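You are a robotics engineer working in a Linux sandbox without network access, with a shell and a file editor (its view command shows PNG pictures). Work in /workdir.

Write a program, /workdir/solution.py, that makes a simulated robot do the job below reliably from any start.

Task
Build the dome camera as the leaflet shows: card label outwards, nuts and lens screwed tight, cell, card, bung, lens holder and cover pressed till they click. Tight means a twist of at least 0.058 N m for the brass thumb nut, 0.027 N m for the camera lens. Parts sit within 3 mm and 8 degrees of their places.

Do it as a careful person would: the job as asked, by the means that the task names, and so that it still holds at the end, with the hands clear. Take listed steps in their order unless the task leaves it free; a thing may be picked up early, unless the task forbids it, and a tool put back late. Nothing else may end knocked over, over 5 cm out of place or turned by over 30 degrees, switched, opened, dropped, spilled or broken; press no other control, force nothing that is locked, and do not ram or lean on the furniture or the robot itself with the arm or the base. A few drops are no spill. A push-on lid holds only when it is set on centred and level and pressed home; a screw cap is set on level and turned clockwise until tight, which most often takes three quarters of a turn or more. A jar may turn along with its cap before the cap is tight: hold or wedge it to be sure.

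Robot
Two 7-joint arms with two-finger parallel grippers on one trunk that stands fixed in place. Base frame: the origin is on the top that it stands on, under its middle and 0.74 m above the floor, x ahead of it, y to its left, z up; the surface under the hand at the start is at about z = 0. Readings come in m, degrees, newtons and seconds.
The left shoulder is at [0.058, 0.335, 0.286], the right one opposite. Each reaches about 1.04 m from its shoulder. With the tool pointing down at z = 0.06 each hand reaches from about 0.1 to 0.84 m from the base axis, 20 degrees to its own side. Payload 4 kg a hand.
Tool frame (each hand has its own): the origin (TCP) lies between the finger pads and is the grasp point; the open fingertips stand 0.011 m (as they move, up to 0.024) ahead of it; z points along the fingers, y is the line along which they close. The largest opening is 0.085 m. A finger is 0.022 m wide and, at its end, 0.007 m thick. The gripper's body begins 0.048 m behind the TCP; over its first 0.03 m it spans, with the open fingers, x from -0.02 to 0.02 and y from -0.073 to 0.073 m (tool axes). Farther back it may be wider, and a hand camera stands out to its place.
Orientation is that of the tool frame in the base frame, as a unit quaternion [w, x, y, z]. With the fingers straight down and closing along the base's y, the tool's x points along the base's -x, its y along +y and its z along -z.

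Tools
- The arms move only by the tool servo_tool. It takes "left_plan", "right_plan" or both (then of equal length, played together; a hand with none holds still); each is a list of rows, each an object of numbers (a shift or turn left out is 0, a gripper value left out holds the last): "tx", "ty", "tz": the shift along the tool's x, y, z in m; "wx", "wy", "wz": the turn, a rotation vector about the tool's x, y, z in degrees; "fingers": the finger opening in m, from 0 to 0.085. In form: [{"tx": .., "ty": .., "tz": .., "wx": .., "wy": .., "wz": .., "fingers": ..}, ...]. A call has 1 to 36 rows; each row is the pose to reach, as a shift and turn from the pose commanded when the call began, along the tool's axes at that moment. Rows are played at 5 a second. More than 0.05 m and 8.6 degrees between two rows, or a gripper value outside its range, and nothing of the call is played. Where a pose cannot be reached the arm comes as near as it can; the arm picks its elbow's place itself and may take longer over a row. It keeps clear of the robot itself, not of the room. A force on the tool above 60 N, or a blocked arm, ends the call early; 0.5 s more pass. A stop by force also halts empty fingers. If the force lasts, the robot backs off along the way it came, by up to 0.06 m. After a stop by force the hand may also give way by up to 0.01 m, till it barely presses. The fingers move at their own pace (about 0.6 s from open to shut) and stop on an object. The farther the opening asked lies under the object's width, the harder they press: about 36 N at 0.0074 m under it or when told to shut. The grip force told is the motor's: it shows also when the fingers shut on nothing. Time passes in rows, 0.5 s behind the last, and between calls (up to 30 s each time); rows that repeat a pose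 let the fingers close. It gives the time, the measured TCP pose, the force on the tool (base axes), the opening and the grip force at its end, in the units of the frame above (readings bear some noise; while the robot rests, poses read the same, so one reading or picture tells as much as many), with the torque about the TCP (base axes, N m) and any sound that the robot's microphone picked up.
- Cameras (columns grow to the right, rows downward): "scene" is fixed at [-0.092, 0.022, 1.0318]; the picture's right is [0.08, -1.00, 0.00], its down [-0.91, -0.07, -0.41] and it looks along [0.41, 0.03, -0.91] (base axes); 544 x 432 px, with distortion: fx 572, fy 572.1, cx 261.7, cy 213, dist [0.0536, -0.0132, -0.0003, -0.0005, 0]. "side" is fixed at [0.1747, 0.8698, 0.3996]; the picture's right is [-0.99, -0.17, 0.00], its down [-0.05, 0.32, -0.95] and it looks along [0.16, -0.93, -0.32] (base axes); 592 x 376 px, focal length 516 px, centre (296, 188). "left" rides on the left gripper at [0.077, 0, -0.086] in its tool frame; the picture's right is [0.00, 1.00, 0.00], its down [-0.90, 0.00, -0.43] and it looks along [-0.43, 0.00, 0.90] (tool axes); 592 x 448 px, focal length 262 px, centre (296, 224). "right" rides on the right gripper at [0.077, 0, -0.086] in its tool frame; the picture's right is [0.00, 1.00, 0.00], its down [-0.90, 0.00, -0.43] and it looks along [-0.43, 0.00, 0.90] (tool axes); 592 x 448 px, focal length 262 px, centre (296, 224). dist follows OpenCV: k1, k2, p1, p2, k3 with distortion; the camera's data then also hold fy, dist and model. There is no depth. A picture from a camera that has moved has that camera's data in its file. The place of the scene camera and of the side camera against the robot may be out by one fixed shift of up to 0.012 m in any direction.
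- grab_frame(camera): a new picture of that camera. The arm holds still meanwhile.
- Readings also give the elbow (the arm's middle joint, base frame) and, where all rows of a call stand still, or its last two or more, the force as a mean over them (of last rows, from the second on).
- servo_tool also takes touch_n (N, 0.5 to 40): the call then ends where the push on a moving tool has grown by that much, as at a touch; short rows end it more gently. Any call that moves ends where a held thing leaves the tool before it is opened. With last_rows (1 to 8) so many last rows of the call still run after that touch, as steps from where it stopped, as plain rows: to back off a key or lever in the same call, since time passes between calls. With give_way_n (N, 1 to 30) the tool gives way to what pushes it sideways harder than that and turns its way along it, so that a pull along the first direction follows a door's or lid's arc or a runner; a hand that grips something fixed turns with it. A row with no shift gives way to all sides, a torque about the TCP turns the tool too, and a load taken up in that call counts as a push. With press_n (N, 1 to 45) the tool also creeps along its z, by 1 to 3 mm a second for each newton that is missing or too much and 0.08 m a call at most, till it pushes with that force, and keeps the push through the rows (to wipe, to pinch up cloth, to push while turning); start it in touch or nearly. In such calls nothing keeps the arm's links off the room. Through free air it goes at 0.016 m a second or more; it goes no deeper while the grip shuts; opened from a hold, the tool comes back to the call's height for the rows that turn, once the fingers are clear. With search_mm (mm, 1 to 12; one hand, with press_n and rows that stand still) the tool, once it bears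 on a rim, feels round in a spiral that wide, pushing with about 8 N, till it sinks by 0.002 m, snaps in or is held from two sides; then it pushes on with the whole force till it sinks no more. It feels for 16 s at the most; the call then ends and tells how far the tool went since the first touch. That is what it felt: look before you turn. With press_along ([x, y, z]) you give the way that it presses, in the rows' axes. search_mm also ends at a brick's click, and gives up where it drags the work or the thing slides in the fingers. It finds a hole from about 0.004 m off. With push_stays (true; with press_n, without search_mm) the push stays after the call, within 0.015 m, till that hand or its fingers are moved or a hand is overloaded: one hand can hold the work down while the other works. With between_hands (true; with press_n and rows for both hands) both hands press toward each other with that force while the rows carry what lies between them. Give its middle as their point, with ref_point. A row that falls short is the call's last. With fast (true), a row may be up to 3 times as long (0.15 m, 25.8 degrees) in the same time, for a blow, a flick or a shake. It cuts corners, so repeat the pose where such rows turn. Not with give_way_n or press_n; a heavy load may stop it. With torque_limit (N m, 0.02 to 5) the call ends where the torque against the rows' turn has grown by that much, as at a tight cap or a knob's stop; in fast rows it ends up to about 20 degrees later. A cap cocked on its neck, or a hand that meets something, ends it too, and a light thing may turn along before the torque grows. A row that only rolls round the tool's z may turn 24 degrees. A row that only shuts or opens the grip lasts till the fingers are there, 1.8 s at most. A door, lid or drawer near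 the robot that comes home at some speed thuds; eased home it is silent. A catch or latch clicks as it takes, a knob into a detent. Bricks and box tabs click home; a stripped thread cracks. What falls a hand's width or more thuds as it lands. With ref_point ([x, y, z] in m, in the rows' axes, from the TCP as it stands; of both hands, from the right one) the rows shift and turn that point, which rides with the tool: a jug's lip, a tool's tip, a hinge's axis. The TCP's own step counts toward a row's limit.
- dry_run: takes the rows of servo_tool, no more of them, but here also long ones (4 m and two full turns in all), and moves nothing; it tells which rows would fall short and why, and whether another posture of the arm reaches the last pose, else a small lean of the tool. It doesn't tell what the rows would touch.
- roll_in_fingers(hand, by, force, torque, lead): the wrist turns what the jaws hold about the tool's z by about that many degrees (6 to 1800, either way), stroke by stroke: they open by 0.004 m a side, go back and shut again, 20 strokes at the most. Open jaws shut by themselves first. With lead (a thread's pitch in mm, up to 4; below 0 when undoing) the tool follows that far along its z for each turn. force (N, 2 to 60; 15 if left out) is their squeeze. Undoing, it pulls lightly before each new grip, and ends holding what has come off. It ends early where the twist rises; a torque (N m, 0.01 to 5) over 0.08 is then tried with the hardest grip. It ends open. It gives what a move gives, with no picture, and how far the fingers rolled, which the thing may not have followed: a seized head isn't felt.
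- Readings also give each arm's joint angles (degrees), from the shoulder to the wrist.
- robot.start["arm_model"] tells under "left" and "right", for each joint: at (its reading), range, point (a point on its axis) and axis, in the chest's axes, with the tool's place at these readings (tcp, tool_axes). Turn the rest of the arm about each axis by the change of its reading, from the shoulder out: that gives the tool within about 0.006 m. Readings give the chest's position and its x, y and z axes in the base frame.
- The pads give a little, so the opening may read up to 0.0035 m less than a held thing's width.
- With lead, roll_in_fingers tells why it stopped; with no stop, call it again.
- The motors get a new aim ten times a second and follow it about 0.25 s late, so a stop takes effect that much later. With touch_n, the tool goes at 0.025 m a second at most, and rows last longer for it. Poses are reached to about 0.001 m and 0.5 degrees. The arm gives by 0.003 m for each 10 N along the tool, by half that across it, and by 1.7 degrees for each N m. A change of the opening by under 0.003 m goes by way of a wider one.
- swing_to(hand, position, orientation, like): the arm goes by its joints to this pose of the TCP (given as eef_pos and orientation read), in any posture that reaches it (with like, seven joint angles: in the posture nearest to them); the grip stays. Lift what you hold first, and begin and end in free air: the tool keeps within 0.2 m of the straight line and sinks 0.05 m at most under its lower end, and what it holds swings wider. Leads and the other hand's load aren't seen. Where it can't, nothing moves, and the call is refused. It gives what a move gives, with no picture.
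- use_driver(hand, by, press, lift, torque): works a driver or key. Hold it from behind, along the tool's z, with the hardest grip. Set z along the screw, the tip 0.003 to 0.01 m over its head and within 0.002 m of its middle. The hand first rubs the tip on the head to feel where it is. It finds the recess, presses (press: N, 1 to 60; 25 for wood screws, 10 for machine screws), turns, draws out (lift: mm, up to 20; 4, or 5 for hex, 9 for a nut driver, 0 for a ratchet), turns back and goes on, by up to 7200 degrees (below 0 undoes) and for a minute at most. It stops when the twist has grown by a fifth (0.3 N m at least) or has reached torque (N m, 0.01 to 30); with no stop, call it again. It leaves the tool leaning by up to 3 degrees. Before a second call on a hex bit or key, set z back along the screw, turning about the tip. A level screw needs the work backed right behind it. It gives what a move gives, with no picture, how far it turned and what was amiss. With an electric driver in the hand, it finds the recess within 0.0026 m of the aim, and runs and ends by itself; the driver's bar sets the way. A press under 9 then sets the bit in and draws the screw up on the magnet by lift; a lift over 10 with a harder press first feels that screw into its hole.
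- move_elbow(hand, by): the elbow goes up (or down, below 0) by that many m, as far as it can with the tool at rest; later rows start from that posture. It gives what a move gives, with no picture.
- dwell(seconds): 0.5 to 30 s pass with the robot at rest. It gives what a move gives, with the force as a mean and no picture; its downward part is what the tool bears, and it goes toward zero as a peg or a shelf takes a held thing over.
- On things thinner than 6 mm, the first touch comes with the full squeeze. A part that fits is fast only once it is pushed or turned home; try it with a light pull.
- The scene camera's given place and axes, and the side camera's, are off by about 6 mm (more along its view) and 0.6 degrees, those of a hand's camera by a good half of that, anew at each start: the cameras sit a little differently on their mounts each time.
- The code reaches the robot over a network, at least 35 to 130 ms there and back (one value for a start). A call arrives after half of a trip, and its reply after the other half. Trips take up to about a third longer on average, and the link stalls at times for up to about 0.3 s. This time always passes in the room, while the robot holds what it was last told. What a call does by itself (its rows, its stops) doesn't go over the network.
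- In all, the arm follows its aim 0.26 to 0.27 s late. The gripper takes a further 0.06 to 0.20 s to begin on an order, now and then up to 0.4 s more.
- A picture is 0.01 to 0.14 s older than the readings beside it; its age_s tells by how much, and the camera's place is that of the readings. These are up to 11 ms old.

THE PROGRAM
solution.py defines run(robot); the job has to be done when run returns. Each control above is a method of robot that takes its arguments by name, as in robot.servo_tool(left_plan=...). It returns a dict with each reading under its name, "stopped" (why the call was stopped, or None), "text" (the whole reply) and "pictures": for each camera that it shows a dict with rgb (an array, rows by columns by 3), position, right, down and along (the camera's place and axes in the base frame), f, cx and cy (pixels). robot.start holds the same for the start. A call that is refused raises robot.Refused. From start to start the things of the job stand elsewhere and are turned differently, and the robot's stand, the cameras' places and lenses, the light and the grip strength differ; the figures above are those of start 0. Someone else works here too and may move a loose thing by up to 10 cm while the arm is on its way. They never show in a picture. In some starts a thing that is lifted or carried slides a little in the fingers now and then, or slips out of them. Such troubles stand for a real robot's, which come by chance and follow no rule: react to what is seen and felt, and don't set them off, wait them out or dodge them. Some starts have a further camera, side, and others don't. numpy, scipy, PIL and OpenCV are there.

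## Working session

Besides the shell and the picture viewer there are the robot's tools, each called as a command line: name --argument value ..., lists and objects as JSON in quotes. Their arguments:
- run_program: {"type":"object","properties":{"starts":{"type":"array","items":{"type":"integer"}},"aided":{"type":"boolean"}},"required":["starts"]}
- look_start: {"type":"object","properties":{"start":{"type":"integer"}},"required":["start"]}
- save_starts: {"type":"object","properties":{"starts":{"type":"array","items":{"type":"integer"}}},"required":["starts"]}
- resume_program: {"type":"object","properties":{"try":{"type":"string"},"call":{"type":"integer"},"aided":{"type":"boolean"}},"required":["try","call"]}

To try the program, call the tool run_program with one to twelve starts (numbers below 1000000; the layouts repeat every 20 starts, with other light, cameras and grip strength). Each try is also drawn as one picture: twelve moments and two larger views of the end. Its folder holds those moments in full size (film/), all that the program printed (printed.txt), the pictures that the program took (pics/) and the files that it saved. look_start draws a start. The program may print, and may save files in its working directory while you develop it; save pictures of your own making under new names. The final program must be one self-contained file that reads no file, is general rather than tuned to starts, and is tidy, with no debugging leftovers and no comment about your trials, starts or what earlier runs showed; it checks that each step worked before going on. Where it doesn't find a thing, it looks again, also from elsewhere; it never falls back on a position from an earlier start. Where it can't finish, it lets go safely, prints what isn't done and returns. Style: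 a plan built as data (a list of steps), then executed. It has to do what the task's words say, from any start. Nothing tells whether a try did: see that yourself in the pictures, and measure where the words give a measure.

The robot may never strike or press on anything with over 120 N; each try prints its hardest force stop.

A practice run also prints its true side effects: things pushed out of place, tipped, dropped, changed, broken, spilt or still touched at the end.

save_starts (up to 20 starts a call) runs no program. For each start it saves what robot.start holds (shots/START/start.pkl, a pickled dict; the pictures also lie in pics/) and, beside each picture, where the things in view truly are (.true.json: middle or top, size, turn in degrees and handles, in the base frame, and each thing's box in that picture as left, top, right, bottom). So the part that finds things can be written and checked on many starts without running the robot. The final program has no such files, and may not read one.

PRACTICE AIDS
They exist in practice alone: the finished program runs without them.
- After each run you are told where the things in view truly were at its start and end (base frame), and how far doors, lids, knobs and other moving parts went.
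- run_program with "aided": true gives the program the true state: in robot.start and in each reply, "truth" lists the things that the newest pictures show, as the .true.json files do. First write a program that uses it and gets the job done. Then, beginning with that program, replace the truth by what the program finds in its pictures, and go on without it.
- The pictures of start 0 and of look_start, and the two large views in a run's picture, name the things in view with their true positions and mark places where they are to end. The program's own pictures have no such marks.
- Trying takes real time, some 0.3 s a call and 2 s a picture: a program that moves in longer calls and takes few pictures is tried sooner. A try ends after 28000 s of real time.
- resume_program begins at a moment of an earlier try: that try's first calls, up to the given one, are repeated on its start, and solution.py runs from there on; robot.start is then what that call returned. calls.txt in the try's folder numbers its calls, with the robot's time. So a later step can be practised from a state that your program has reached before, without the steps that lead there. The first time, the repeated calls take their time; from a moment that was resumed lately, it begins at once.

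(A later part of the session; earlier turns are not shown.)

```bash
cd /workdir && cat src/e_bench* src/f_find*
```

```text
# ---------------------------------------------------------------- the work place

TABLE = block((-900, 900), (-900, 900), (-50, 0))
MAT = block((-115, 185), (-380, 380), (0, MAT_Z / MM))
WALLS = [block((-600, 600), (-900, -610), (0, 1500)), block((395, 900), (-900, 900), (0, 1500))]
LEAFLET = [block((0, 100), ys, zs).moved(Pose(mm(206, 0, 5), turn(Y * 30)))
           for ys, zs in (((-205, 208), (0, 35)), ((-225, 228), (35, 310)))]
STANDS = ([post(0, 0, 66, (8, 14)), block((62, 84), (-20, 20), (8, 18)), post(8, -200, 10, (8, 20)), post(-65, 305, 10, (8, 20)),
           post(10, -135, 8, (8, 24)), block((-69, -61), (235, 265), (8, 20))]
          + [block((66, 78), (-10, 10), (8, 16)).moved(Pose(np.zeros(3), turn(Z * yaw))) for yaw in (45, 135, 225, 315)]
          + [block((-5, 35), (y - 20, y + 20), (8, 17)) for y in (165, 265)])
HOMES = {CARD: (-65, 250, 8.3), BLUE_BOARD: (15, 165, 17.3), GREEN_BOARD: (15, 265, 17.3), RING: (10, -135, 17.3)}
CAMERA_AT = mm(77, 0, -86)
CAMERA_AXES = np.array([[0, 1, 0], [-0.903, 0, -0.43], [-0.43, 0, 0.903]]).T


class Bench:
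    """What is known of the work place. The kit's mat, its stands and the room are placed from the base as first seen."""

    def __init__(self):
        self.mat = self.base = None
        self.loose, self.fitted, self.fixtures = [], [], []

    def set_base(self, pose):
        self.mat, self.base = Pose(pose.at), Pose(pose.at)
        self.fixtures = self.on_mat([TABLE, MAT] + LEAFLET + WALLS + STANDS)

    def on_mat(self, solids):
        return [solid.moved(self.mat) for solid in solids] if self.mat else []

    def built(self):
        """The base and the parts fitted to it, whose poses are kept in the base's frame."""
        pieces = BASE.pieces + [solid for part in self.fitted for solid in part.solids()]
        return [piece.moved(self.base) for piece in pieces] if self.base else []

    def assembly(self):
        pieces = [solid for part in self.fitted for solid in part.solids() if solid.paint]
        return Part(Kind("assembly", BASE.pieces + pieces), self.base)

    def everything(self, but=None):
        return TRUNK + self.fixtures + self.built() + [solid for part in self.loose if part is not but for solid in part.solids()]

    def floors(self, point):
        """The heights on which a small part near that point may rest, the one right under it first."""
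        columns = point * [1, 1, 0] + np.r_[[np.zeros(3)], circle(4) * 0.007]
        tops = [(solid.bounds[1][2], solid) for solid in self.fixtures + self.built() if min(solid.half[:2]) > 0.016]
        heights = [max(top for top, solid in tops + [(0, TABLE)]
                       if top < 0.05 and solid.distance((column + Z * (top - 1e-4))[None])[0] < 0) for column in columns]
        return list(dict.fromkeys(np.round(heights, 4)))

    def missing(self):
        kinds = [part.kind for part in self.loose + self.fitted]
        return [kind for kind in KIT if kinds.count(kind) < kind.count]

    def occupants(self, part):
        """The loose parts that are believed to be where this one is."""
        return [other for other in self.loose
                if np.linalg.norm(other.middle - part.middle) < 0.7 * (other.kind.radius + part.kind.radius)]

    def note(self, part):
        """Takes in a loose part. It ousts what was believed in its place, and a doubtful one too many of its kind."""
        self.loose = [other for other in self.loose if other not in self.occupants(part)] + [part]
        alike = sorted((other for other in self.loose if other.kind is part.kind and other is not part),
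                       key=lambda other: (other.checked, other.score))
        if alike and sum(other.kind is part.kind for other in self.loose + self.fitted) > part.kind.count:
            self.loose.remove(alike[0])


class Hand(Arm):
    """An arm with its camera."""

    def __init__(self, link, name, bench):
        super().__init__(link, name, bench.everything)
        self.bench, self.camera, self.width = bench, Camera(), 0.0

    def look(self, covers=()):
        """A picture, in which what lies behind the robot itself, the leaflet and those covers is masked."""
        self.rest()
        picture = self.link.call("grab_frame", camera=self.name)["pictures"][self.name]
        hiding = [solid.moved(self.pose) for solid in hand_blocks(self.opening)[:9]] + self.body()[:14] + self.other.body()
        return View(dict(picture, position=self.pose.place(CAMERA_AT)), self.camera, hiding + TRUNK + list(covers))

    @property
    def foot(self):
        """The height of the held part's foot."""
        return (self.pose @ self.load.pose).at[2]

    def holds(self):
        return self.load is not None and abs(self.opening - self.width) < min(0.003, self.width / 2)

    def can_reach(self, pose, opening, onward=(), but=None):
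        """Whether the arm has a posture for the pose and the onward path while the other arm is parked."""
        solids = self.bench.everything(but) + self.other.parked_body()
        return self.posture_for(pose, solids, self.shape(opening), onward, 1.75 * ROOM) is not None

    def effort(self, pose):
        """About how many seconds it takes this hand to get there."""
        unparking = 8 * (self.other.pose.at[2] < PARK_Z - 0.05)
        roll = abs(wrap(pose.yaw - heading(pose.at - self.shoulder) - 180))
        folding = max(0, 0.3 - flat_distance(pose.backed(0.31).at, self.shoulder))
        return (unparking + np.linalg.norm(pose.at - self.aim.at) * 5 + abs(wrap(pose.yaw - self.aim.yaw)) / 40
                + max(0, roll - 120) / 10 + 80 * folding)

    def go(self, pose, fingers=None, onward=()):
        self.other.park()
        self.travel(pose, fingers, onward)


def aimed(point, distance, yaw, lean=0):
    """The tool pose that has the point in the middle of the hand's picture."""
    axes = tool_axes(yaw, lean)
    return Pose(point - axes @ (CAMERA_AXES[:, 2] * distance + CAMERA_AT), axes)


def in_frame(pose, points):
    """Which points a picture from that tool pose would show well."""
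    local = (pose @ Pose(CAMERA_AT, CAMERA_AXES)).local(points)
    across, down = (local[:, :2] / np.maximum(local[:, 2:], 0.01)).T
    clear = (down < 0.1) | ((np.abs(across) < 0.25) & (down < 0.55))
    return (np.abs(across) < 1) & (down > -0.75) & clear & (np.linalg.norm(local, axis=1) < SIGHT - 0.03)


# ---------------------------------------------------------------- finding the parts

FAINT, LIKELY, PLAIN, SURE = 0.1, 0.15, 0.27, 0.45


class Finder:
    """Looks for the base and the parts, and keeps the bench's knowledge of them true."""

    def __init__(self, hands, bench):
        self.hands, self.bench, self.rounds = hands, bench, 0

    def survey(self):
        """Finds the base and then all the parts. Those that the kit holds in stands are expected there."""
        self.find_base()
        self.bench.loose = [Part(kind, self.bench.mat @ Pose(mm(*home))) for kind, home in HOMES.items()]
        self.search()

    def find_base(self):
        views = []
        for x, y in ((0.33, 0.2), (0.42, 0.14), (0.28, 0.3)):
            for hand in sorted(self.hands, key=lambda hand: -hand.pose.at[1] * hand.side):
                hand.travel(Pose(np.array([x, y * hand.side, 0.27]), tool_axes(0)), WIDE)
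                views.append(hand.look())
            base = find_base(views[-2:])
            if base.score > 0.12 and self.calibrate(base):
                return
        raise Trouble("the base is not to be seen")

    def calibrate(self, base):
        """Looks at the base from all round with each hand. That tells how the cameras sit, and the base's true place."""
        self.bench.set_base(base.pose)
        found = []
        for hand in self.hands:
            hand.splay = np.degrees(np.arcsin(np.clip((base.pose.at[1] * hand.side + 0.065) / 0.28, 0, 0.85)))
        for hand in self.hands:
            views = []
            for yaw, lean in ((0, 0), (60, 25), (90, -25), (180, 0), (135, 25)):
                with suppress(Trouble):
                    hand.go(aimed(base.pose.at + Z * 0.02, 0.19, yaw * hand.side, lean))
                    views.append(hand.look())
            found.append(calibrate(views, hand.camera, base) if len(views) > 2 else Part(BASE, base.pose))
        self.bench.set_base(Pose(np.mean([part.pose.at for part in found], axis=0)))
        return min(part.score for part in found) > 0.35

    def follow_base(self, hand, covering=()):
        """The base has some play in its nest, so it is fitted anew to a close picture. Gives that picture."""
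        view = hand.look([solid.moved(hand.pose) for solid in hand.load.solids()] if hand.load else [])
        assembly = best_shift([view], self.bench.assembly(), spots(0.004, 0.001), covering)
        assembly = rated([view], align([view], assembly, (1, 1, 0, 0, 0, 0.7), covering=covering), covering)
        if assembly.score > LIKELY:
            self.bench.base = assembly.pose
        return view

    def shift_of(self, part, view):
        """How far the part truly is from its noted place, in a picture from right above it."""
        if part.kind in (CARD, COVER):
            return np.zeros(3)
        seen = rated([view], align([view], best_shift([view], part, spots(0.003, 0.0005)), (1, 1, 0, 0, 0, 0)))
        if seen.score < FAINT:
            raise Trouble("it is no longer there")
        return seen.pose.at - part.pose.at

    def confirm(self, hand, fitted):
        """Checks by sight that a part just let go sits at its place on the base. If not, it counts as loose again."""
        bench = self.bench
        views = [self.follow_base(hand, Part(fitted.kind, bench.base @ fitted.pose).solids())]
        part = Part(fitted.kind, bench.base @ fitted.pose)
        for _ in range(2):
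            seen = best_shift(views, part, np.outer(np.arange(-1, 22, 0.5) * MM, Z), bench.built())
            if seen.score > FAINT and seen.pose.at[2] < part.pose.at[2] + 0.0025:
                return
            views = self.close_views(part)
        bench.note(seen)
        raise Trouble("it is not seen in its place")

    def scout(self, centre, radius):
        """Pictures that together show the ground within the radius of the centre."""
        bench = self.bench
        cells = bench.mat.at + np.array(list(product(np.arange(-0.34, 0.28, 0.02), np.arange(-0.48, 0.49, 0.02), [0.012])))
        tall = bench.on_mat(LEAFLET) + TRUNK + [hand.column for hand in self.hands]
        cells = cells[(cells[:, 0] > 0) & (flat_distance(cells, centre) < radius)
                      & np.all([solid.distance(cells) > 0.01 for solid in tall], axis=0)]
        aims = bench.mat.at + np.array(list(product(np.arange(-0.25, 0.2, 0.07), np.arange(-0.4, 0.41, 0.08), [0.012])))
        twist, self.rounds = 17 * self.rounds, self.rounds + 1
        poses = [aimed(aim, 0.24, yaw + twist) for aim in aims[flat_distance(aims, centre) < radius + 0.1]
                 for yaw in range(0, 360, 45)]
        options = list(product(self.hands, poses))
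        framed = np.array([in_frame(pose, cells) for _, pose in options]).reshape(len(options), len(cells))
        wanted, views = np.ones(len(cells)), []
        while len(views) < 24 and len(cells) and (framed @ wanted).max() > min(2.5, 0.03 * len(cells)):
            gains = framed @ wanted / np.array([12 + hand.effort(pose) for hand, pose in options])
            for index in np.argsort(-gains)[:np.count_nonzero(gains > 0.3 * gains.max())]:
                (hand, pose), expected = options[index], framed[index].copy()
                framed[index] = False
                with suppress(Trouble):
                    if hand.can_reach(pose, WIDE):
                        hand.go(pose, WIDE)
                        views.append(hand.look(bench.on_mat(LEAFLET)))
                        wanted *= np.where(self.bares(views[-1], cells), 0.01, np.where(expected, 0.5, 1))
                        break
        return views

    def bares(self, view, points):
        """Which points the picture shows, and not behind the cover."""
        covers = [solid for part in self.bench.loose if part.kind is COVER for solid in part.solids()]
        rays = np.linspace(points, view.pose.at, 24)[:12].reshape(-1, 3)
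        hidden = np.any([(solid.distance(rays) < 0).reshape(12, -1) for solid in covers] + [np.zeros((12, len(points)))], axis=(0, 1))
        return view.shows(points) & ~hidden

    def guesses(self, views, kinds, odd):
        """The best fit of each kind to each thing that stands out in the pictures, the best first."""
        bench, found = self.bench, []
        known = [solid for part in bench.loose if part.checked or part.kind not in SCATTERED for solid in part.solids()]
        for kind in kinds:
            scale, height = (1, 0.012) if kind.radius < 0.02 else (3, MAT_Z + 0.7 * kind.height)
            points = []
            for point in np.vstack([view.blobs(scale, height) for view in views] + [np.empty((0, 3))]):
                if all(flat_distance(point, other) > 0.008 for other in points) and clearance(known, point[None]) > 0.002:
                    points.append(point)
            for point in points:
                near = sorted((view for view in views if view.shows(point[None])[0]),
                              key=lambda view: np.linalg.norm(view.pose.at - point))[:2]
                if near:
                    floor = bench.floors(point)[0]
                    found.append(fit(near, [resting(kind, axes, point, floor) for axes in stances(kind, odd)], 0.014 + 0.1 * kind.radius))
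        placed = [bench.base.place(part.middle) for part in bench.fitted if part.kind in kinds]
        return sorted((part for part in found if part.score > LIKELY
                       and all(np.linalg.norm(part.middle - middle) > 0.008 for middle in placed)), key=lambda part: -part.score)

    def search(self, around=None):
        """Looks till every part of the kit is accounted for: near that point first, then everywhere, then once more."""
        bench = self.bench
        for centre, radius in [(around, 0.125), (around, 0.19)] * (around is not None) + [(bench.mat.at, 1)] * 2:
            views, doubted = self.scout(centre, radius), []
            for large, odd in ((True, False), (False, False), (False, True)):
                kinds = [kind for kind in bench.missing() if (kind.radius > 0.02) == large]
                for guess in self.guesses(views, kinds, odd):
                    rivals = bench.occupants(guess)
                    if guess.kind not in bench.missing() or any(rival.checked or rival.kind is guess.kind for rival in rivals):
                        continue
                    if guess.score > SURE and not (odd or rivals):
                        bench.note(guess)
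                    elif guess.score > max([PLAIN * (not odd)] + [0.7 * rival.score for rival in rivals]):
                        tried = [other for other in doubted if other.kind is guess.kind]
                        if len(tried) < 6 and all(flat_distance(other.middle, guess.middle) > 0.015 for other in tried):
                            doubted.append(guess)
                            self.inspect(guess)
            if not bench.missing():
                return

    def close_views(self, part):
        """Two pictures of the part from different sides."""
        point, views = part.middle, []
        distances = np.array([0.16, 0.21, 0.27]) + part.kind.height * (part.kind is COVER)
        options = [(hand, aimed(point, distance, yaw, lean), 4 * rank + abs(lean) / 8) for hand in self.hands
                   for rank, distance in enumerate(distances) for yaw in range(0, 360, 30) for lean in (0, 20, -25, -45)]
        solids = [solid for solid in self.bench.everything() if solid.distance(point[None])[0] > 0.002 and solid.bounds[1][2] > 0.03]
        solids = [solid for solid in solids if not any(np.allclose(solid.pose.at, own.pose.at) for own in part.solids())]

        def cost(option):
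            hand, pose, penalty = option
            apart = min([90] + [angle_between(pose.place(CAMERA_AT) - point, view.pose.at - point) for view in views])
            return hand.effort(pose) + penalty + max(0, 35 - apart)

        for _ in range(2):
            options.sort(key=cost)
            while options:
                hand, pose, _ = options.pop(0)
                ray = np.linspace(point, pose.place(CAMERA_AT), 30)[3:]
                with suppress(Trouble):
                    if clearance(solids, ray, below=0) > 0.005 and hand.can_reach(pose, WIDE):
                        hand.go(pose, WIDE)
                        views.append(hand.look())
                        break
        if not views:
            raise Trouble(f"no hand gets a look at the {part.kind.name}")
        return views

    def identify(self, views, guess):
        """The kind and the stance that fit best to close pictures of a guess."""
        point = guess.middle

        def best_of(kind, odd):
            poses = [resting(kind, axes, point, floor) for floor in self.bench.floors(point) for axes in stances(kind, odd)]
            return fit(views, poses + [guess] * (kind is guess.kind), 0.007)

        if guess.kind in SCATTERED:
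            part = best(best_of(kind, False) for kind in SCATTERED)
            part = best([part] + [best_of(kind, True) for kind in {guess.kind, part.kind}])
        else:
            part = fit(views, [guess], 0.004)
            part = part if part.score > LIKELY else best([best_of(guess.kind, False), best_of(guess.kind, True)])
        free = rated(views, align(views, part, (1.5, 1.5, 1.5, 6, 6, 3)))
        if free.merit > part.merit + 0.03 and free.pose.tilt > 7 and angle_between(free.pose.axes[:, 2], part.pose.axes[:, 2]) > 4:
            part = free
        return self.right_way(views, part, guess) if part.kind in SCATTERED and 45 < part.pose.tilt < 135 else part

    def right_way(self, views, part, guess):
        """Decides which end of a lying part is its top. In doubt it is as it was, or away from the mat off which it fell."""
        offset = part.middle - self.bench.on_mat([MAT])[0].pose.at
        outward = unit(offset - np.clip(offset, -MAT.half, MAT.half)) * [1, 1, 0]
        expected = 2 * guess.pose.axes[:, 2] * guess.checked + Z + 0.5 * outward

        def likelihood(option):
            marks = rate(views, Part(GROOVES, option.pose), covering=option.solids()) if part.kind is CAPSULE else rate(views, option)
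            return marks[0] + 0.04 * np.sign(option.pose.axes[:, 2] @ expected)

        return max(part, part.reversed(), key=likelihood)

    def inspect(self, guess):
        """Takes a close look at a guess and notes what truly is there. Gives that part, or None."""
        bench = self.bench
        part = self.identify(self.close_views(guess), guess)
        bench.loose = [other for other in bench.loose if other not in bench.occupants(guess)]
        if part.score < (PLAIN if part.kind in SCATTERED else LIKELY):
            return None
        part.checked = True
        bench.note(part)
        return part

    def locate(self, kind):
        """A loose part of that kind, just seen from close by."""
        bench = self.bench
        for _ in range(6):
            parts = sorted((part for part in bench.loose if part.kind is kind), key=lambda part: (part.pose.tilt > 10, -part.score))
            if not parts:
                self.search()
                if not any(part.kind is kind for part in bench.loose):
                    break
                continue
            part = self.inspect(parts[0])
            if part and part.kind is kind:
                return part
            self.search(parts[0].middle)
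        raise Trouble(f"the {kind.name} is not to be found")
```

```bash
cd /workdir && cat src/g_plan* src/h_build*
```

```text
# ---------------------------------------------------------------- choosing a grasp

APPROACH, LIFT = 0.06, 0.02


@dataclass
class Grip:
    """How a kind of part is held.

    In mm: its width between the pads, the band of its height on which they can bear, and the fingertips' height over
    its foot. In degrees: the turn after which it fits its place again, and the yaws and leans that the hand may take.
    """
    width: float
    band: tuple
    tips: float
    symmetry: int = 15
    yaws: tuple = (0,)
    leans: tuple = (0,)

    def opening(self, spare=0):
        return min(WIDE, (self.width + spare) * MM)

    @property
    def spins(self):
        return [Pose(np.zeros(3), turn(Z * yaw)) for yaw in range(0, 360, self.symmetry)]


GRIPS = {
    CELL: Grip(14, (0, 25), 14),
    CAPSULE: Grip(13, (0, 24), 12),
    BUNG: Grip(18.8, (9, 19), 11),
    CARD: Grip(2.1, (0, 32), 20, 360, (90, -90), (0, 10, -10, 20, -20, 30, -30)),
    BLUE_BOARD: Grip(56, (0, 1.6), -3, 360, (90, -90)),
    GREEN_BOARD: Grip(56, (0, 1.6), -3, 360, (90, -90)),
    SPACER: Grip(12, (0, 12), 4),
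    NUT: Grip(13.8, (0, 10), 5.3),
    HOLDER: Grip(20, (0, 10), 5.5, 90),
    RING: Grip(50, (0, 5), -1, 360, tuple(range(0, 360, 15))),
    LENS: Grip(20, (7, 20.5), 10),
    COLLAR: Grip(30.6, (0, 18), 6),
    COVER: Grip(53, (47, 65), 54),
}
TO_PICK, TO_RELEASE = 12, 3


def visit(pose):
    """The way down to a pose and off again."""
    lifted = pose.shifted(Z * LIFT)
    return [pose.backed(APPROACH / 2), pose, lifted, lifted.backed(APPROACH / 2), lifted.backed(APPROACH)]


def fingertips(*openings):
    """Points round the ends of the pads at these openings."""
    rim = mm(*[(x, 0, 0) for x in (-11, -4, 4, 11)], *product((-11, 11), [0], (-4, -8, -12, -16)))
    return np.vstack([rim + Y * side * (opening / 2 + thick) + Z * tip_reach(opening)
                      for opening, side, thick in product(openings, (1, -1), (0, 0.007))])


def plain_holds(kind):
    """The tool poses, in the part's frame, in which it can be fitted; each with a cost."""
    grip = GRIPS[kind]
    return [(abs(lean) / 4, Pose(Z * grip.tips * MM, tool_axes(yaw, lean)).backed(tip_reach(grip.opening())))
            for yaw, lean in product(grip.yaws, grip.leans)]


def slanted_holds(kind, pitch):
    """The tool poses at that pitch in the part's frame, each with the length (mm) over which the pads bear on the part."""
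    grip, axes = GRIPS[kind], tool_axes(0, pitch)
    line, tip = np.linspace(*grip.band, 21)[:, None] * Z * MM, tip_reach(grip.opening())
    for across, depth in product(np.arange(-13.5, 14, 1.5), np.arange(-3, 12, 1.0)):
        hold = Pose(line.mean(axis=0) - axes @ (mm(across, 0, -depth) + Z * tip), axes)
        x, _, z = hold.local(line).T
        bearing = np.ptp(grip.band) * np.mean((np.abs(x) < 0.010) & (z < tip - 0.001))
        if bearing >= 2:
            yield bearing, hold


@dataclass
class Move:
    """A way to carry a part: the tool's pose at the grasp, its pose in the part's frame, and the part's goal on the base."""
    hand: Hand
    part: Part
    grasp: Pose
    hold: Pose
    goal: Pose


class Planner:
    """Chooses the hand and the grasp for a part, and a new one after a grasp that went wrong."""

    def __init__(self, hands, bench):
        self.hands, self.bench, self.spoilt = hands, bench, []

    def ranked(self, hands, options, part, spare):
        """The options (cost, tool pose, details) that a hand can take without touching anything, the best first."""
        grip, barred = GRIPS[part.kind], set()
        solids = self.bench.everything(part) + [hand.column for hand in self.hands]
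        shape = np.vstack([hand_points(grip.opening()), hand_points(grip.opening(spare))])
        margins = np.clip((-0.02 - shape[:, 2]) * 0.15, 0, 0.008)
        queue = [(cost + hand.effort(pose) / 8 + self.doubt(hand, pose), index, False, hand, pose, details)
                 for index, (hand, (cost, pose, details)) in enumerate(product(hands, options))]
        heapify(queue)
        while queue:
            cost, index, measured, hand, pose, details = heappop(queue)
            place = (hand, *np.round(pose.at / 0.03), *np.round(pose.axes, 1).ravel())
            if place in barred:
                continue
            if not measured:
                gap = min(clearance(solids, pose.place(shape) + Z * rise, margins, below=0.0005) for rise in (0, LIFT))
                if gap > 0.0003:
                    heappush(queue, (cost + 10 * max(0, 1 - gap / 0.006) ** 2, index, True, hand, pose, details))
                continue
            if hand.can_reach(pose.backed(APPROACH), grip.opening(spare), visit(pose), part):
                yield hand, pose, details
            barred.add(place)

    def doubt(self, hand, pose):
        return 4 * sum(move.hand is hand and np.linalg.norm(move.grasp.at - pose.at) < 0.02
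                       and np.linalg.norm(rotvec_of(move.grasp.axes.T @ pose.axes)) < 35 for move in self.spoilt)

    def first_move(self, part, picks, goals_for):
        """The best of the picks (cost, tool pose, hold) for which a hand also gets to one of the goals for that hold."""
        hopeless = set()
        for hand, grasp, hold in self.ranked(self.hands, picks, part, TO_PICK):
            if (hand, id(hold)) not in hopeless:
                places = [(cost, self.bench.base @ goal @ hold, goal) for cost, goal in goals_for(hold)]
                places = [(cost + abs(wrap(pose.yaw - grasp.yaw)) / 120, pose, goal) for cost, pose, goal in places]
                for _, _, goal in self.ranked([hand], places, part, TO_RELEASE):
                    return Move(hand, part, grasp, hold, goal)
                hopeless.add((hand, id(hold)))
        return None

    def to_seat(self, part, seat):
        """A move that takes an upright part straight to its seat, or None."""
        spins = GRIPS[part.kind].spins
        picks = [(cost, part.pose @ spin @ hold, hold) for cost, hold in plain_holds(part.kind) for spin in spins]
        return self.first_move(part, picks * int(part.pose.tilt < 7), lambda hold: [(0, seat @ spin) for spin in spins])

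    def to_mat(self, part):
        """A move that stands the part up on a free spot of the mat, or else lays it down there; or None.

        A stubby part may be let go at a tilt, from which it rights itself.
        """
        kind, grip, picks, rests = part.kind, GRIPS[part.kind], [], {}
        tips = fingertips(grip.opening(TO_PICK), grip.opening())
        near = [solid for solid in self.bench.everything(part) if solid.distance(part.middle[None])[0] < kind.radius + 0.04]
        steady = 0.45 * np.degrees(np.arctan(kind.pieces[0].half[0] / (kind.height / 2)))
        tilts = [0] + [tilt for tilt in (10, -10, 20, -20, 90, -90) if part.pose.tilt > 45 and not steady < abs(tilt) < 90]
        for pitch in range(-180, 180, 10):
            fingers = tool_axes(0, pitch)[:, 2]
            spun = [pose for pose in (part.pose @ spin for spin in grip.spins) if pose.axes[2] @ fingers < -0.55 and abs(pose.axes[2, 1]) < 0.52]
            for tilt in [tilt for tilt in tilts if spun and -55 <= pitch - tilt <= 42]:
                up, holds = turn(Y * tilt)[2], []
                for bearing, hold in slanted_holds(kind, pitch):
                    drop = max(0, (kind.corners @ up).min() - (hold.place(tips) @ up).min() + 0.001)
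                    if drop < 0.0055:
                        holds.append((abs(tilt) ** 2 / 400 + abs(pitch - tilt) / 25 + drop / MM + 25 / bearing, hold))
                        rests[id(hold)] = hold, tilt, drop
                holds.sort(key=lambda option: option[0])
                points = np.reshape([hold.place(tips) for _, hold in holds], (-1, 3))
                for pose in spun:
                    gaps = np.min([solid.distance(pose.place(points)) for solid in near], axis=0).reshape(-1, len(tips))
                    slant = 12 * abs(pose.axes[2, 1]) + 4 * (1 + pose.axes[2] @ fingers)
                    picks += [(holds[i][0] + slant, pose @ holds[i][1], holds[i][1]) for i in np.flatnonzero(gaps.min(axis=1) > 0.001)[:6]]
        spots = self.free_spots(part)

        def goals_for(hold):
            _, tilt, drop = rests[id(hold)]
            return [(cost, self.bench.base.inverse() @ resting(kind, turn(Z * yaw) @ turn(Y * tilt), spot, MAT_Z + drop).pose)
                    for cost, spot in spots for yaw in range(0, 360, 30)]

        return self.first_move(part, picks, goals_for)

    def free_spots(self, part):
        """Places on the mat with room for a hand round the part, each with a cost that grows away from the base."""
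        bench = self.bench
        standing = [solid for solid in bench.everything(part) if solid.bounds[1][2] > MAT_Z + 0.002]
        grid = mm(*product(range(-80, 141, 30), range(-330, 331, 30), [12]))
        return [(10 * np.linalg.norm(offset), bench.mat.place(offset)) for offset in grid
                if clearance(standing, bench.mat.place(offset)[None], part.kind.radius + 0.028) > 0]


# ---------------------------------------------------------------- building

@dataclass
class Step:
    """A part goes to its seat on the base. Heights are those of its foot, in mm; at the mouth it first meets its socket.

    It is left lying, pressed till it clicks, or screwed on a thread of some pitch (mm) till the twist (N m) is reached.
    """
    kind: Kind
    place: tuple
    height: float
    mouth: float
    clicks: bool = False
    pitch: float = 0.0
    twist: float = 0.0

    @property
    def seat(self):
        return Pose(mm(*self.place, self.height))


class Builder:
    """Carries out the steps."""

    def __init__(self, robot):
        self.link, self.bench = Link(robot), Bench()
        self.hands = left, right = [Hand(self.link, name, self.bench) for name in ("left", "right")]
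        left.other, right.other = right, left
        self.finder, self.planner = Finder(self.hands, self.bench), Planner(self.hands, self.bench)

    def do(self, step):
        """Fits one part. A part that lies badly is first stood up on the mat; after a mishap it is looked for again."""
        for _ in range(12):
            part = self.finder.locate(step.kind)
            move = self.planner.to_seat(part, step.seat)
            direct, move = bool(move), move or self.planner.to_mat(part)
            if move is None:
                raise Trouble(f"no hand can take hold of the {step.kind.name}")
            try:
                self.pick(move)
                if direct:
                    return self.fit(move, step)
                self.set_down(move.hand, self.bench.base @ move.goal)
            except Trouble as trouble:
                print(f"Trying the {step.kind.name} again: {trouble}.")
                self.planner.spoilt.append(move)
                self.put_back(move)
        raise Trouble(f"the {step.kind.name} does not go into its place")

    def pick(self, move):
        hand, part, grip = move.hand, move.part, GRIPS[move.part.kind]
        opening = grip.opening(TO_PICK)
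        hand.go(move.grasp.backed(APPROACH), opening, visit(move.grasp))
        above = tip_reach(opening) + 0.006 - move.grasp.local(part.pose.place(part.kind.corners))[:, 2].min()
        hand.move(move.grasp.backed(above), opening)
        grasp = move.grasp.shifted(self.finder.shift_of(part, hand.look()))
        hand.settle(grasp.backed(above))
        hand.servo(between(hand.aim, grasp), touch_n=4)
        if np.linalg.norm(hand.pose.at - grasp.at) > 0.003:
            raise Trouble("the fingers met something")
        hand.settle(grasp)
        hand.grip(0)
        if abs(hand.opening - grip.opening()) > min(0.004, grip.opening() / 2):
            raise Trouble("it is not between the fingers")
        self.bench.loose.remove(part)
        hand.width = hand.opening
        hand.load = Part(part.kind, move.hold.inverse().shifted(hand.pose.local(grasp.at) * [1, 0, 1]))
        hand.servo(between(hand.aim, grasp.shifted(Z * LIFT)), touch_n=12)
        self.check_load(hand)
        if hand.pose.at[2] < grasp.at[2] + LIFT - 0.005:
            raise Trouble("it is stuck")
        hand.move(hand.aim.backed(APPROACH))

    def check_load(self, hand):
        if not hand.holds():
            raise Trouble("it slipped out of the fingers")

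    def bring(self, hand, goal, height):
        """Carries the held part till its foot is at that height over the goal."""
        last = goal @ hand.load.pose.inverse()
        hand.travel(last.shifted(Z * (height - goal.at[2])), onward=visit(last))
        self.check_load(hand)

    def lower(self, hand, goal, start):
        """Lowers the held part from that far above its goal till it bears on something."""
        last = goal @ hand.load.pose.inverse()
        hand.settle(last.shifted(Z * start), 0.0003)
        hand.servo([last.shifted(Z * rise) for rise in np.arange(start, -0.005, -0.002)[1:]], touch_n=3)
        self.check_load(hand)

    def press(self, hand, force, rows=8, **options):
        return hand.servo([hand.aim] * rows, press_n=force, press_along=(-hand.aim.axes[2]).tolist(), **options)

    def feel_in(self, hand, height, enough):
        """Feels for the socket unless the held part's foot is down to that height; it must at least get down enough."""
        for search in (3, 5):
            if hand.foot > (height if search == 3 else enough):
                self.press(hand, 6, 5, search_mm=search)
                self.check_load(hand)
        if hand.foot > enough:
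            raise Trouble("it does not find its socket")

    def release(self, hand, spare):
        """Takes the weight off, lets go and withdraws. Gives the part as it was left."""
        self.press(hand, 1, 6)
        part, hand.load = Part(hand.load.kind, hand.pose @ hand.load.pose, SURE, True), None
        hand.grip(GRIPS[part.kind].opening(spare))
        hand.move(hand.aim.backed(APPROACH))
        return part

    def set_down(self, hand, goal):
        """Sets the held part down on the mat, or where it came from."""
        self.bring(hand, goal, goal.at[2] + 0.04)
        self.lower(hand, goal, 0.02)
        if hand.load.kind in HOMES:
            self.feel_in(hand, goal.at[2] + 0.002, goal.at[2] + 0.004)
        self.bench.note(self.release(hand, TO_PICK))

    def put_back(self, move):
        """After a mishap: a part still held goes back to where it lay, and the hand comes clear."""
        hand = move.hand
        if hand.holds():
            with suppress(Trouble):
                hand.servo(between(hand.aim, hand.aim.shifted(Z * max(0.01, 0.085 - hand.foot))), touch_n=15)
                self.set_down(hand, move.grasp @ move.hold.inverse())
        if hand.holds():
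            hand.servo(between(hand.aim, hand.aim.shifted(-Z * hand.foot)), touch_n=3)
            self.bench.note(self.release(hand, TO_RELEASE))
            return
        if hand.load:
            below = (hand.pose @ hand.load.pose).at
            self.bench.note(resting(hand.load.kind, np.eye(3), below, self.bench.floors(below)[0]))
        hand.load = None
        if hand.pose.at[2] < EXITS[0][0] - 0.02:
            hand.grip(max(hand.opening, GRIPS[move.part.kind].opening(TO_RELEASE)))
            hand.move(hand.aim.backed(APPROACH))

    def fit(self, move, step):
        hand, bench = move.hand, self.bench
        top = max(solid.bounds[1][2] for solid in bench.built())
        self.bring(hand, bench.base @ move.goal, top + 0.012)
        self.finder.follow_base(hand)
        self.link.sounds.clear()
        self.lower(hand, bench.base @ move.goal, (step.mouth + 5 - step.height) * MM)
        if "snap" not in self.link.sounds:
            self.feel_in(hand, (step.height + 1.5) * MM, (step.mouth - 2) * MM)
        if step.clicks:
            self.click(hand, step)
        elif step.twist:
            self.screw(hand, step, move.goal)
        else:
            self.release(hand, TO_RELEASE)
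        part = Part(step.kind, move.goal)
        if not step.clicks:
            self.finder.confirm(hand, part)
        bench.fitted.append(part)

    def push_home(self, hand, forces):
        for force in forces:
            if "snap" not in self.link.sounds:
                self.press(hand, force)
        return "snap" in self.link.sounds

    def click(self, hand, step):
        """Presses the part till it clicks: in the grip, and if that fails with the shut fingertips."""
        home = self.push_home(hand, (8, 13, 18))
        part = self.release(hand, TO_RELEASE)
        if not home:
            top = Pose(part.pose.at * [1, 1, 0] + Z * (step.height * MM + step.kind.height), hand.aim.axes).backed(tip_reach(0))
            hand.move(top.shifted(Z * 0.02), 0)
            hand.servo(between(hand.aim, top), touch_n=3)
            home = self.push_home(hand, (15, 24, 34, 44))
            self.press(hand, 1, 6)
            hand.move(hand.aim.backed(APPROACH))
        if not home:
            self.bench.note(Part(step.kind, self.bench.base @ step.seat, SURE))
            raise Trouble("it does not click")

    def screw(self, hand, step, goal):
        """Turns the part on its thread till it is tight."""
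        self.press(hand, 2, 6)
        kind, upright, tight = hand.load.kind, hand.aim.axes, False
        for turns in (4, 2, 2, 2):
            reply = self.link.call("roll_in_fingers", hand=hand.name, by=360 * turns, force=20, torque=step.twist, lead=step.pitch)
            hand.aim = hand.pose
            tight = "twist" in (reply["stopped"] or "")
            if reply["stopped"]:
                break
        hand.load = None
        hand.grip(GRIPS[kind].opening(8))
        hand.move(hand.aim.backed(APPROACH))
        if not tight:
            self.bench.note(Part(kind, self.bench.base @ goal, SURE))
            raise Trouble("it does not come tight")

    def withdraw(self):
        for hand in self.hands:
            with suppress(Trouble):
                hand.park()


PLAN = [
    Step(CELL, (6, -45.3), 14, 24, clicks=True),
    Step(CAPSULE, (6, 45.3), 14, 23.5),
    Step(BUNG, (45.2, -22), 16.3, 23.5, clicks=True),
    Step(CARD, (-46.6, 0), 16, 29, clicks=True),
    Step(BLUE_BOARD, (0, 0), 20, 43),
    *(Step(SPACER, stud, 21.7, 43) for stud in STUDS),
    Step(GREEN_BOARD, (0, 0), 33.6, 43),
    *(Step(NUT, stud, 35.2, 43, pitch=0.8, twist=0.075) for stud in STUDS),
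    Step(HOLDER, (0, 0), 35.2, 39.2, clicks=True),
    Step(RING, (0, 0), 45.2, 55.2),
    Step(LENS, (0, 0), 48.2, 55.2, pitch=0.8, twist=0.04),
    Step(COLLAR, (0, 0), 50.2, 69.2),
    Step(COVER, (0, 0), 14, 24, clicks=True),
]


def run(robot):
    builder, remaining = Builder(robot), list(PLAN)
    try:
        builder.finder.survey()
        while remaining:
            builder.do(remaining[0])
            remaining.pop(0)
        print("The dome camera is built.")
    except Trouble as trouble:
        print(f"Stopped, because {trouble}. Not fitted: {', '.join(step.kind.name for step in remaining)}.")
    builder.withdraw()
```

```bash
cd /workdir && cat dev/run1.py dev/rec.py dev/see.py; cat lg lx build tru.py
```

```text
# ---- development wrapper: logs, checkpoints
import traceback as _tb, glob as _gl, os as _os
SHORT={'clock cell':'cell','drying capsule':'capsule','cable hole bung':'bung','memory card':'card','blue circuit board':'blue board','board spacer':'spacer','green sensor board':'green board','brass thumb nut':'nut','lens holder':'lens holder','night lamp ring':'lamp ring','camera lens':'lens','lens collar':'collar','dome cover':'cover','dome camera base':'base'}
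_run = run
def run(robot):
    R = Recorder(robot); note = R.note; KINDS = {k.name: k for k in KIT}
    def true_of(name, at):
        c = [t for t in getattr(R, 'truth', []) if SHORT.get(t['name']) == name]
        if not c: return ''
        t = min(c, key=lambda t: np.linalg.norm(np.array(t['centre']) - at))
        return 'ERR %s true tilt %d yaw %d' % (((at - np.array(t['centre'])) * 1e3).round(1), t['tilt'], t['yaw'])
    def d(p):
        return 'None' if p is None else '%s %s tilt %.0f yaw %.1f s %.2f %s' % (p.kind.name, (p.middle * 1e3).round(1), p.pose.tilt, wrap(p.pose.yaw), p.score, true_of(p.kind.name, p.middle))
    def hook(cls, name, after=None, before=None):
        f = getattr(cls, name)
        def g(*a, **k):
            t0 = _tm.process_time()
            if before: before(*a, **k)
            try: r = f(*a, **k)
            except Trouble as e:
                note('TROUBLE in', name, ':', e); raise
            if after: note(name, after(r, *a, **k), 'cpu %.1f' % (_tm.process_time() - t0))
            return r
        setattr(cls, name, g)
    def tag(t):
        def f(*a, **k): R.tag = t
        return f
    hook(Finder, 'calibrate', lambda r, s, b: '%s base %s %s offs %s' % (r, (s.bench.base.at * 1e3).round(1), true_of('base', s.bench.base.at), [(h.camera.offset.at * 1e3).round(1) for h in s.hands]), tag('cal'))
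    hook(Finder, 'identify', lambda r, s, v, g: '%d views: %s' % (len(v), d(r)))
    hook(Finder, 'close_views', None, tag('close'))
    hook(Finder, 'scout', lambda r, *a: len(r), tag('scout'))
    hook(Finder, 'search', lambda r, s, *a: 'missing %s\n#   ' % [k.name for k in s.bench.missing()] + '\n#   '.join(d(p) for p in s.bench.loose if not a))
    hook(Finder, 'follow_base', lambda r, s, *a: '%s yaw %.2f score %.2f %s' % ((s.bench.base.at * 1e3).round(1), s.bench.base.yaw, rate([r], s.bench.assembly())[0], true_of('base', s.bench.base.at)), tag('base'))
    hook(Finder, 'shift_of', lambda r, s, p, v: '%s score %.2f %s' % ((r * 1e3).round(1), rate([v], Part(p.kind, p.pose.shifted(r)))[0], true_of(p.kind.name, p.middle + r)))
    hook(Finder, 'confirm', lambda r, s, h, p: 'ok ' + true_of(p.kind.name, s.bench.base.place(p.middle)))
    mv = lambda m, *a: 'None' if m is None else '%s grasp %s yaw %.0f tilt %.0f goal %s yaw %.0f' % (m.hand.name, (m.grasp.at * 1e3).round(1), wrap(m.grasp.yaw), 180 - m.grasp.tilt, (m.goal.at * 1e3).round(1), wrap(m.goal.yaw))
    hook(Planner, 'to_seat', mv); hook(Planner, 'to_mat', mv)
    hook(Builder, 'pick', lambda r, s, m: 'width %.1f foot %.1f' % (m.hand.width * 1e3, m.hand.foot * 1e3), tag('pick'))
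    ft = lambda r, s, h, *a, **k: 'foot %.1f sounds %s' % (h.foot * 1e3 if h.load else -1, s.link.sounds)
    for n in ('lower', 'press'): hook(Builder, n, ft)
    for n in ('feel_in', 'fit', 'set_down', 'put_back', 'screw', 'click'): hook(Builder, n)
    hook(Arm, 'travel')
    pk = lambda p: (p.kind.name, p.pose.at, p.pose.axes, p.score, p.checked)
    up = lambda t: Part(KINDS[t[0]], Pose(t[1], t[2]), t[3], t[4])
    def save(s, step):
        i = next(j for j, q in enumerate(PLAN0) if q is step); b = s.bench
        note('=== STEP', i, step.kind.name, 'call', R.n, 't', R.last['time'])
        _pk.dump(dict(i=i, n=R.n, time=R.last['time'], start={k: v for k, v in R.start0.items() if k != 'pictures'}, at=[R.last[h + '_eef_pos'] for h in ('left', 'right')], mat=b.mat.at, base=(b.base.at, b.base.axes), loose=[pk(p) for p in b.loose], fitted=[pk(p) for p in b.fitted],
                      hands=[(h.camera.offset.at, h.camera.offset.axes, h.camera.cast, h.splay, h.aim.at, h.aim.axes) for h in s.hands]), open('ck%02d.pkl' % i, 'wb'))
    hook(Builder, 'do', None, save)
    PLAN0 = list(PLAN); R.start0 = robot.start
    if robot.start['time'] > 5:
        cks = [_pk.load(open(f, 'rb')) for f in sorted(_gl.glob('/workdir/runs/*/ck*.pkl'))]
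        ck = min(cks, key=lambda c: np.abs(np.array(c['at']) - [robot.start[h + '_eef_pos'] for h in ('left', 'right')]).sum() + 1e-5 * abs(c['time'] - robot.start['time']))
        note('resumed at step', ck['i'], ck['time'], robot.start['time']); R.start0 = ck['start']; R.n = ck['n']
        R.start = dict(ck['start'], **{k: v for k, v in robot.start.items() if k != 'arm_model'})
        del PLAN[:ck['i']]
        def survey(s):
            b = s.bench; b.set_base(Pose(ck['mat'])); b.base = Pose(*ck['base']); b.loose = [up(p) for p in ck['loose']]; b.fitted = [up(p) for p in ck['fitted']]
            for h, t in zip(s.hands, ck['hands']): h.camera.offset = Pose(t[0], t[1]); h.camera.cast = t[2]; h.splay = t[3]; h.aim = Pose(t[4], t[5])
        Finder.survey = survey
    if 'STOP_AT' in globals(): del PLAN[len(PLAN) - (len(PLAN0) - STOP_AT):]
    if 'experiment' in globals(): experiment(R, PLAN)
    try: _run(R)
    except Exception: note(_tb.format_exc()); print(_tb.format_exc()[-600:])
    note('END', R.last['time'], 'cpu', _tm.process_time())

# ---- development harness (never part of the final program)
import pickle as _pk, time as _tm
np.set_printoptions(precision=4, suppress=True, linewidth=170)
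def extra(text):
    keep = [l for l in text.split('\n') if l.strip() and not l.startswith(('left_', 'right_', 'time', 'chest', 'left joints', 'right joints', 'hardest', 'stops so'))]
    return ' | '.join(keep)[:400]
class Recorder:
    def __init__(s, robot):
        s._r = robot; s.start = robot.start; s.Refused = robot.Refused; s.n = 0; s.pics = 0; s.tag = ''
        s.log = open('log.txt', 'w'); s.meta = open('meta.pkl', 'wb'); s.last = robot.start
        _pk.dump({k: v for k, v in robot.start.items() if k != 'pictures'}, s.meta)
    def note(s, *a):
        print('#', *a, file=s.log, flush=True)
    def __getattr__(s, name):
        def call(**k):
            try: r = getattr(s._r, name)(**k)
            except s.Refused as e:
                s.note('REFUSED', name, e); raise
            if name != 'dry_run': s.n += 1
            if 'left_eef_pos' in r: s.last = r
            if name == 'grab_frame':
                s.truth = r.get('truth') or []; c = k['camera']; m = {a: b for a, b in r['pictures'][c].items() if a != 'rgb'}
                m.update(camera=c, index=s.pics, call=s.n, tag=s.tag, truth=r.get('truth'), reading={a: b for a, b in s.last.items() if a.startswith(('left_', 'right_'))})
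                _pk.dump(m, s.meta); s.meta.flush()
                print(s.n, 'PIC', s.pics, c, s.tag, file=s.log, flush=True); s.pics += 1
            elif 'left_eef_pos' in r:
                h = k.get('hand') or ('left' if 'left_plan' in k else 'right' if 'right_plan' in k else getattr(s, 'h', 'right')); s.h = h
                q = r[h + '_orientation']; A = Rotation.from_quat(np.roll(q, -1)).as_matrix(); P = Pose(np.array(r[h + '_eef_pos']), A)
                o = {a: (round(b, 3) if isinstance(b, float) else b) for a, b in k.items() if not a.endswith('_plan') and a not in ('hand', 'position', 'orientation', 'like')}
                ex = {a: b for a, b in r.items() if not a.startswith(('left', 'right', 'chest')) and a not in ('text', 'pictures', 'truth', 'time', 'stopped', 'hardest press of base, trunk or arm so far', 'stops so far')}
                print(s.n, 't%.0f' % r['time'], name[:5], h[0], len(k.get(h + '_plan', [])), o or '', 'p', (P.at * 1000).round(1), 'yaw %.1f tilt %.1f' % (wrap(P.yaw), 180 - P.tilt), 'F', r[h + '_wrist_force'], 'Tz', r[h + '_torque'][2],
                      'op %.1f g %.0f' % (r[h + '_opening'] * 1000, r[h + '_finger_force']), 'j3 %.0f j7 %.0f' % (r[h + '_joint angles'][2], r[h + '_joint angles'][6]), r['stopped'] or '', ex or '', extra(r['text']), file=s.log, flush=True)
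            return r
        return call
# see.py RUN out half size cols  x,y,z(mm) [first last] : crops of all pictures showing that point
from ds import *
run,out,half,size,cols=sys.argv[1],sys.argv[2],float(sys.argv[3])/1e3,int(sys.argv[4]),int(sys.argv[5]);X=np.array(eval(sys.argv[6]))/1e3
a,b=(int(sys.argv[7]),int(sys.argv[8])) if len(sys.argv)>7 else (0,99999)
s,ms=load('/workdir/runs/'+run);ims=[];lab=[]
c=[(pj(m,X),m) for m in ms if a<=m['call']<=b]
c=[(float(d),m) for (u,d),m in c if 0.03<d<.35 and 20<u[0]<570 and 20<u[1]<400]
if len(c)>cols*3: c=sorted(sorted(c,key=lambda t:t[0])[:cols*3],key=lambda t:t[1]['call'])
mont([crop(m,X,half,size,1.5) for d,m in c],out,cols,['%d d%.0f'%(m['call'],d*1e3) for d,m in c]);print(len(c))
#!/bin/bash
# lg run from-pattern [n] [width] [exclude]
sed -E 's/ j3 -?[0-9]+ j7 -?[0-9]+//; s/ +/ /g; s/np.float64//g; s/; the commanded pose is now the measured one//; s/; the commanded pose now lies on the row.s line, as far along as the tool got//g; s/\{.stopped in row[^}]*\}//; s/stopped in row ([0-9]+) \((left|right) hand\)/S\1/g; s/the force on the tool changed by as much as was asked/touch/g; s/it sank and bears again, or is held from two sides/sank/g; s/the (left|right) tool went since the first touch/went/g;s/([0-9]\.[0-9][0-9])[0-9]{3,}/\1/g' /workdir/runs/$1/log.txt | awk -v p="$2" '$0~p{f=1} f' | grep -vE "${5:-PIC|dwell}" | head -${3:-60} | cut -c1-${4:-200}
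#!/bin/bash
# lx run pattern n [extra exclude]: contact calls only
./lg $1 "$2" 4000 400 "PIC|dwell|# travel|^[0-9]+ t[0-9]+ (servo|swing) . [0-9]+ p .*g [0-9]+ $|^# (press|lower)${4:+|$4}" | sed -E "s/, 'press_along': \[[^]]*\]//; s/'force': 20, //; s/the twist at the wrist rose to the torque asked for/TIGHT/; s/ fingers rolled:.*//; s/ heard: .*//; s/servo //; s/ cpu [0-9.]+//; s/['{}]//g; s/ S[0-9]+: touch$//; s/(S[0-9]+: sank).*/\1/" | head -$3 | cut -c1-190
#!/bin/bash
# usage: build [dev files...]
cd /workdir; cat src/*.py "$@" > solution.py; python -m py_compile solution.py && wc -l solution.py
import json,glob
def things(i):
    d={}
    for f in glob.glob(f'shots/{i}/pics/*.true.json'):
        for t in json.load(open(f))['things']:
            d[(t['name'],tuple(t['centre']))]=t
    return [d[k] for k in sorted(d)]
if __name__=='__main__':
  for i in range(20):
    print('---',i)
    for t in things(i):
        print('  ',t['name'][:14].ljust(14),t['centre'],t['yaw'],t['tilt'],t['foot_top_z'], t['size'] if i==0 else '',{k:v for k,v in t.items() if k not in('name','centre','yaw','tilt','foot_top_z','size','box')} or '')
```

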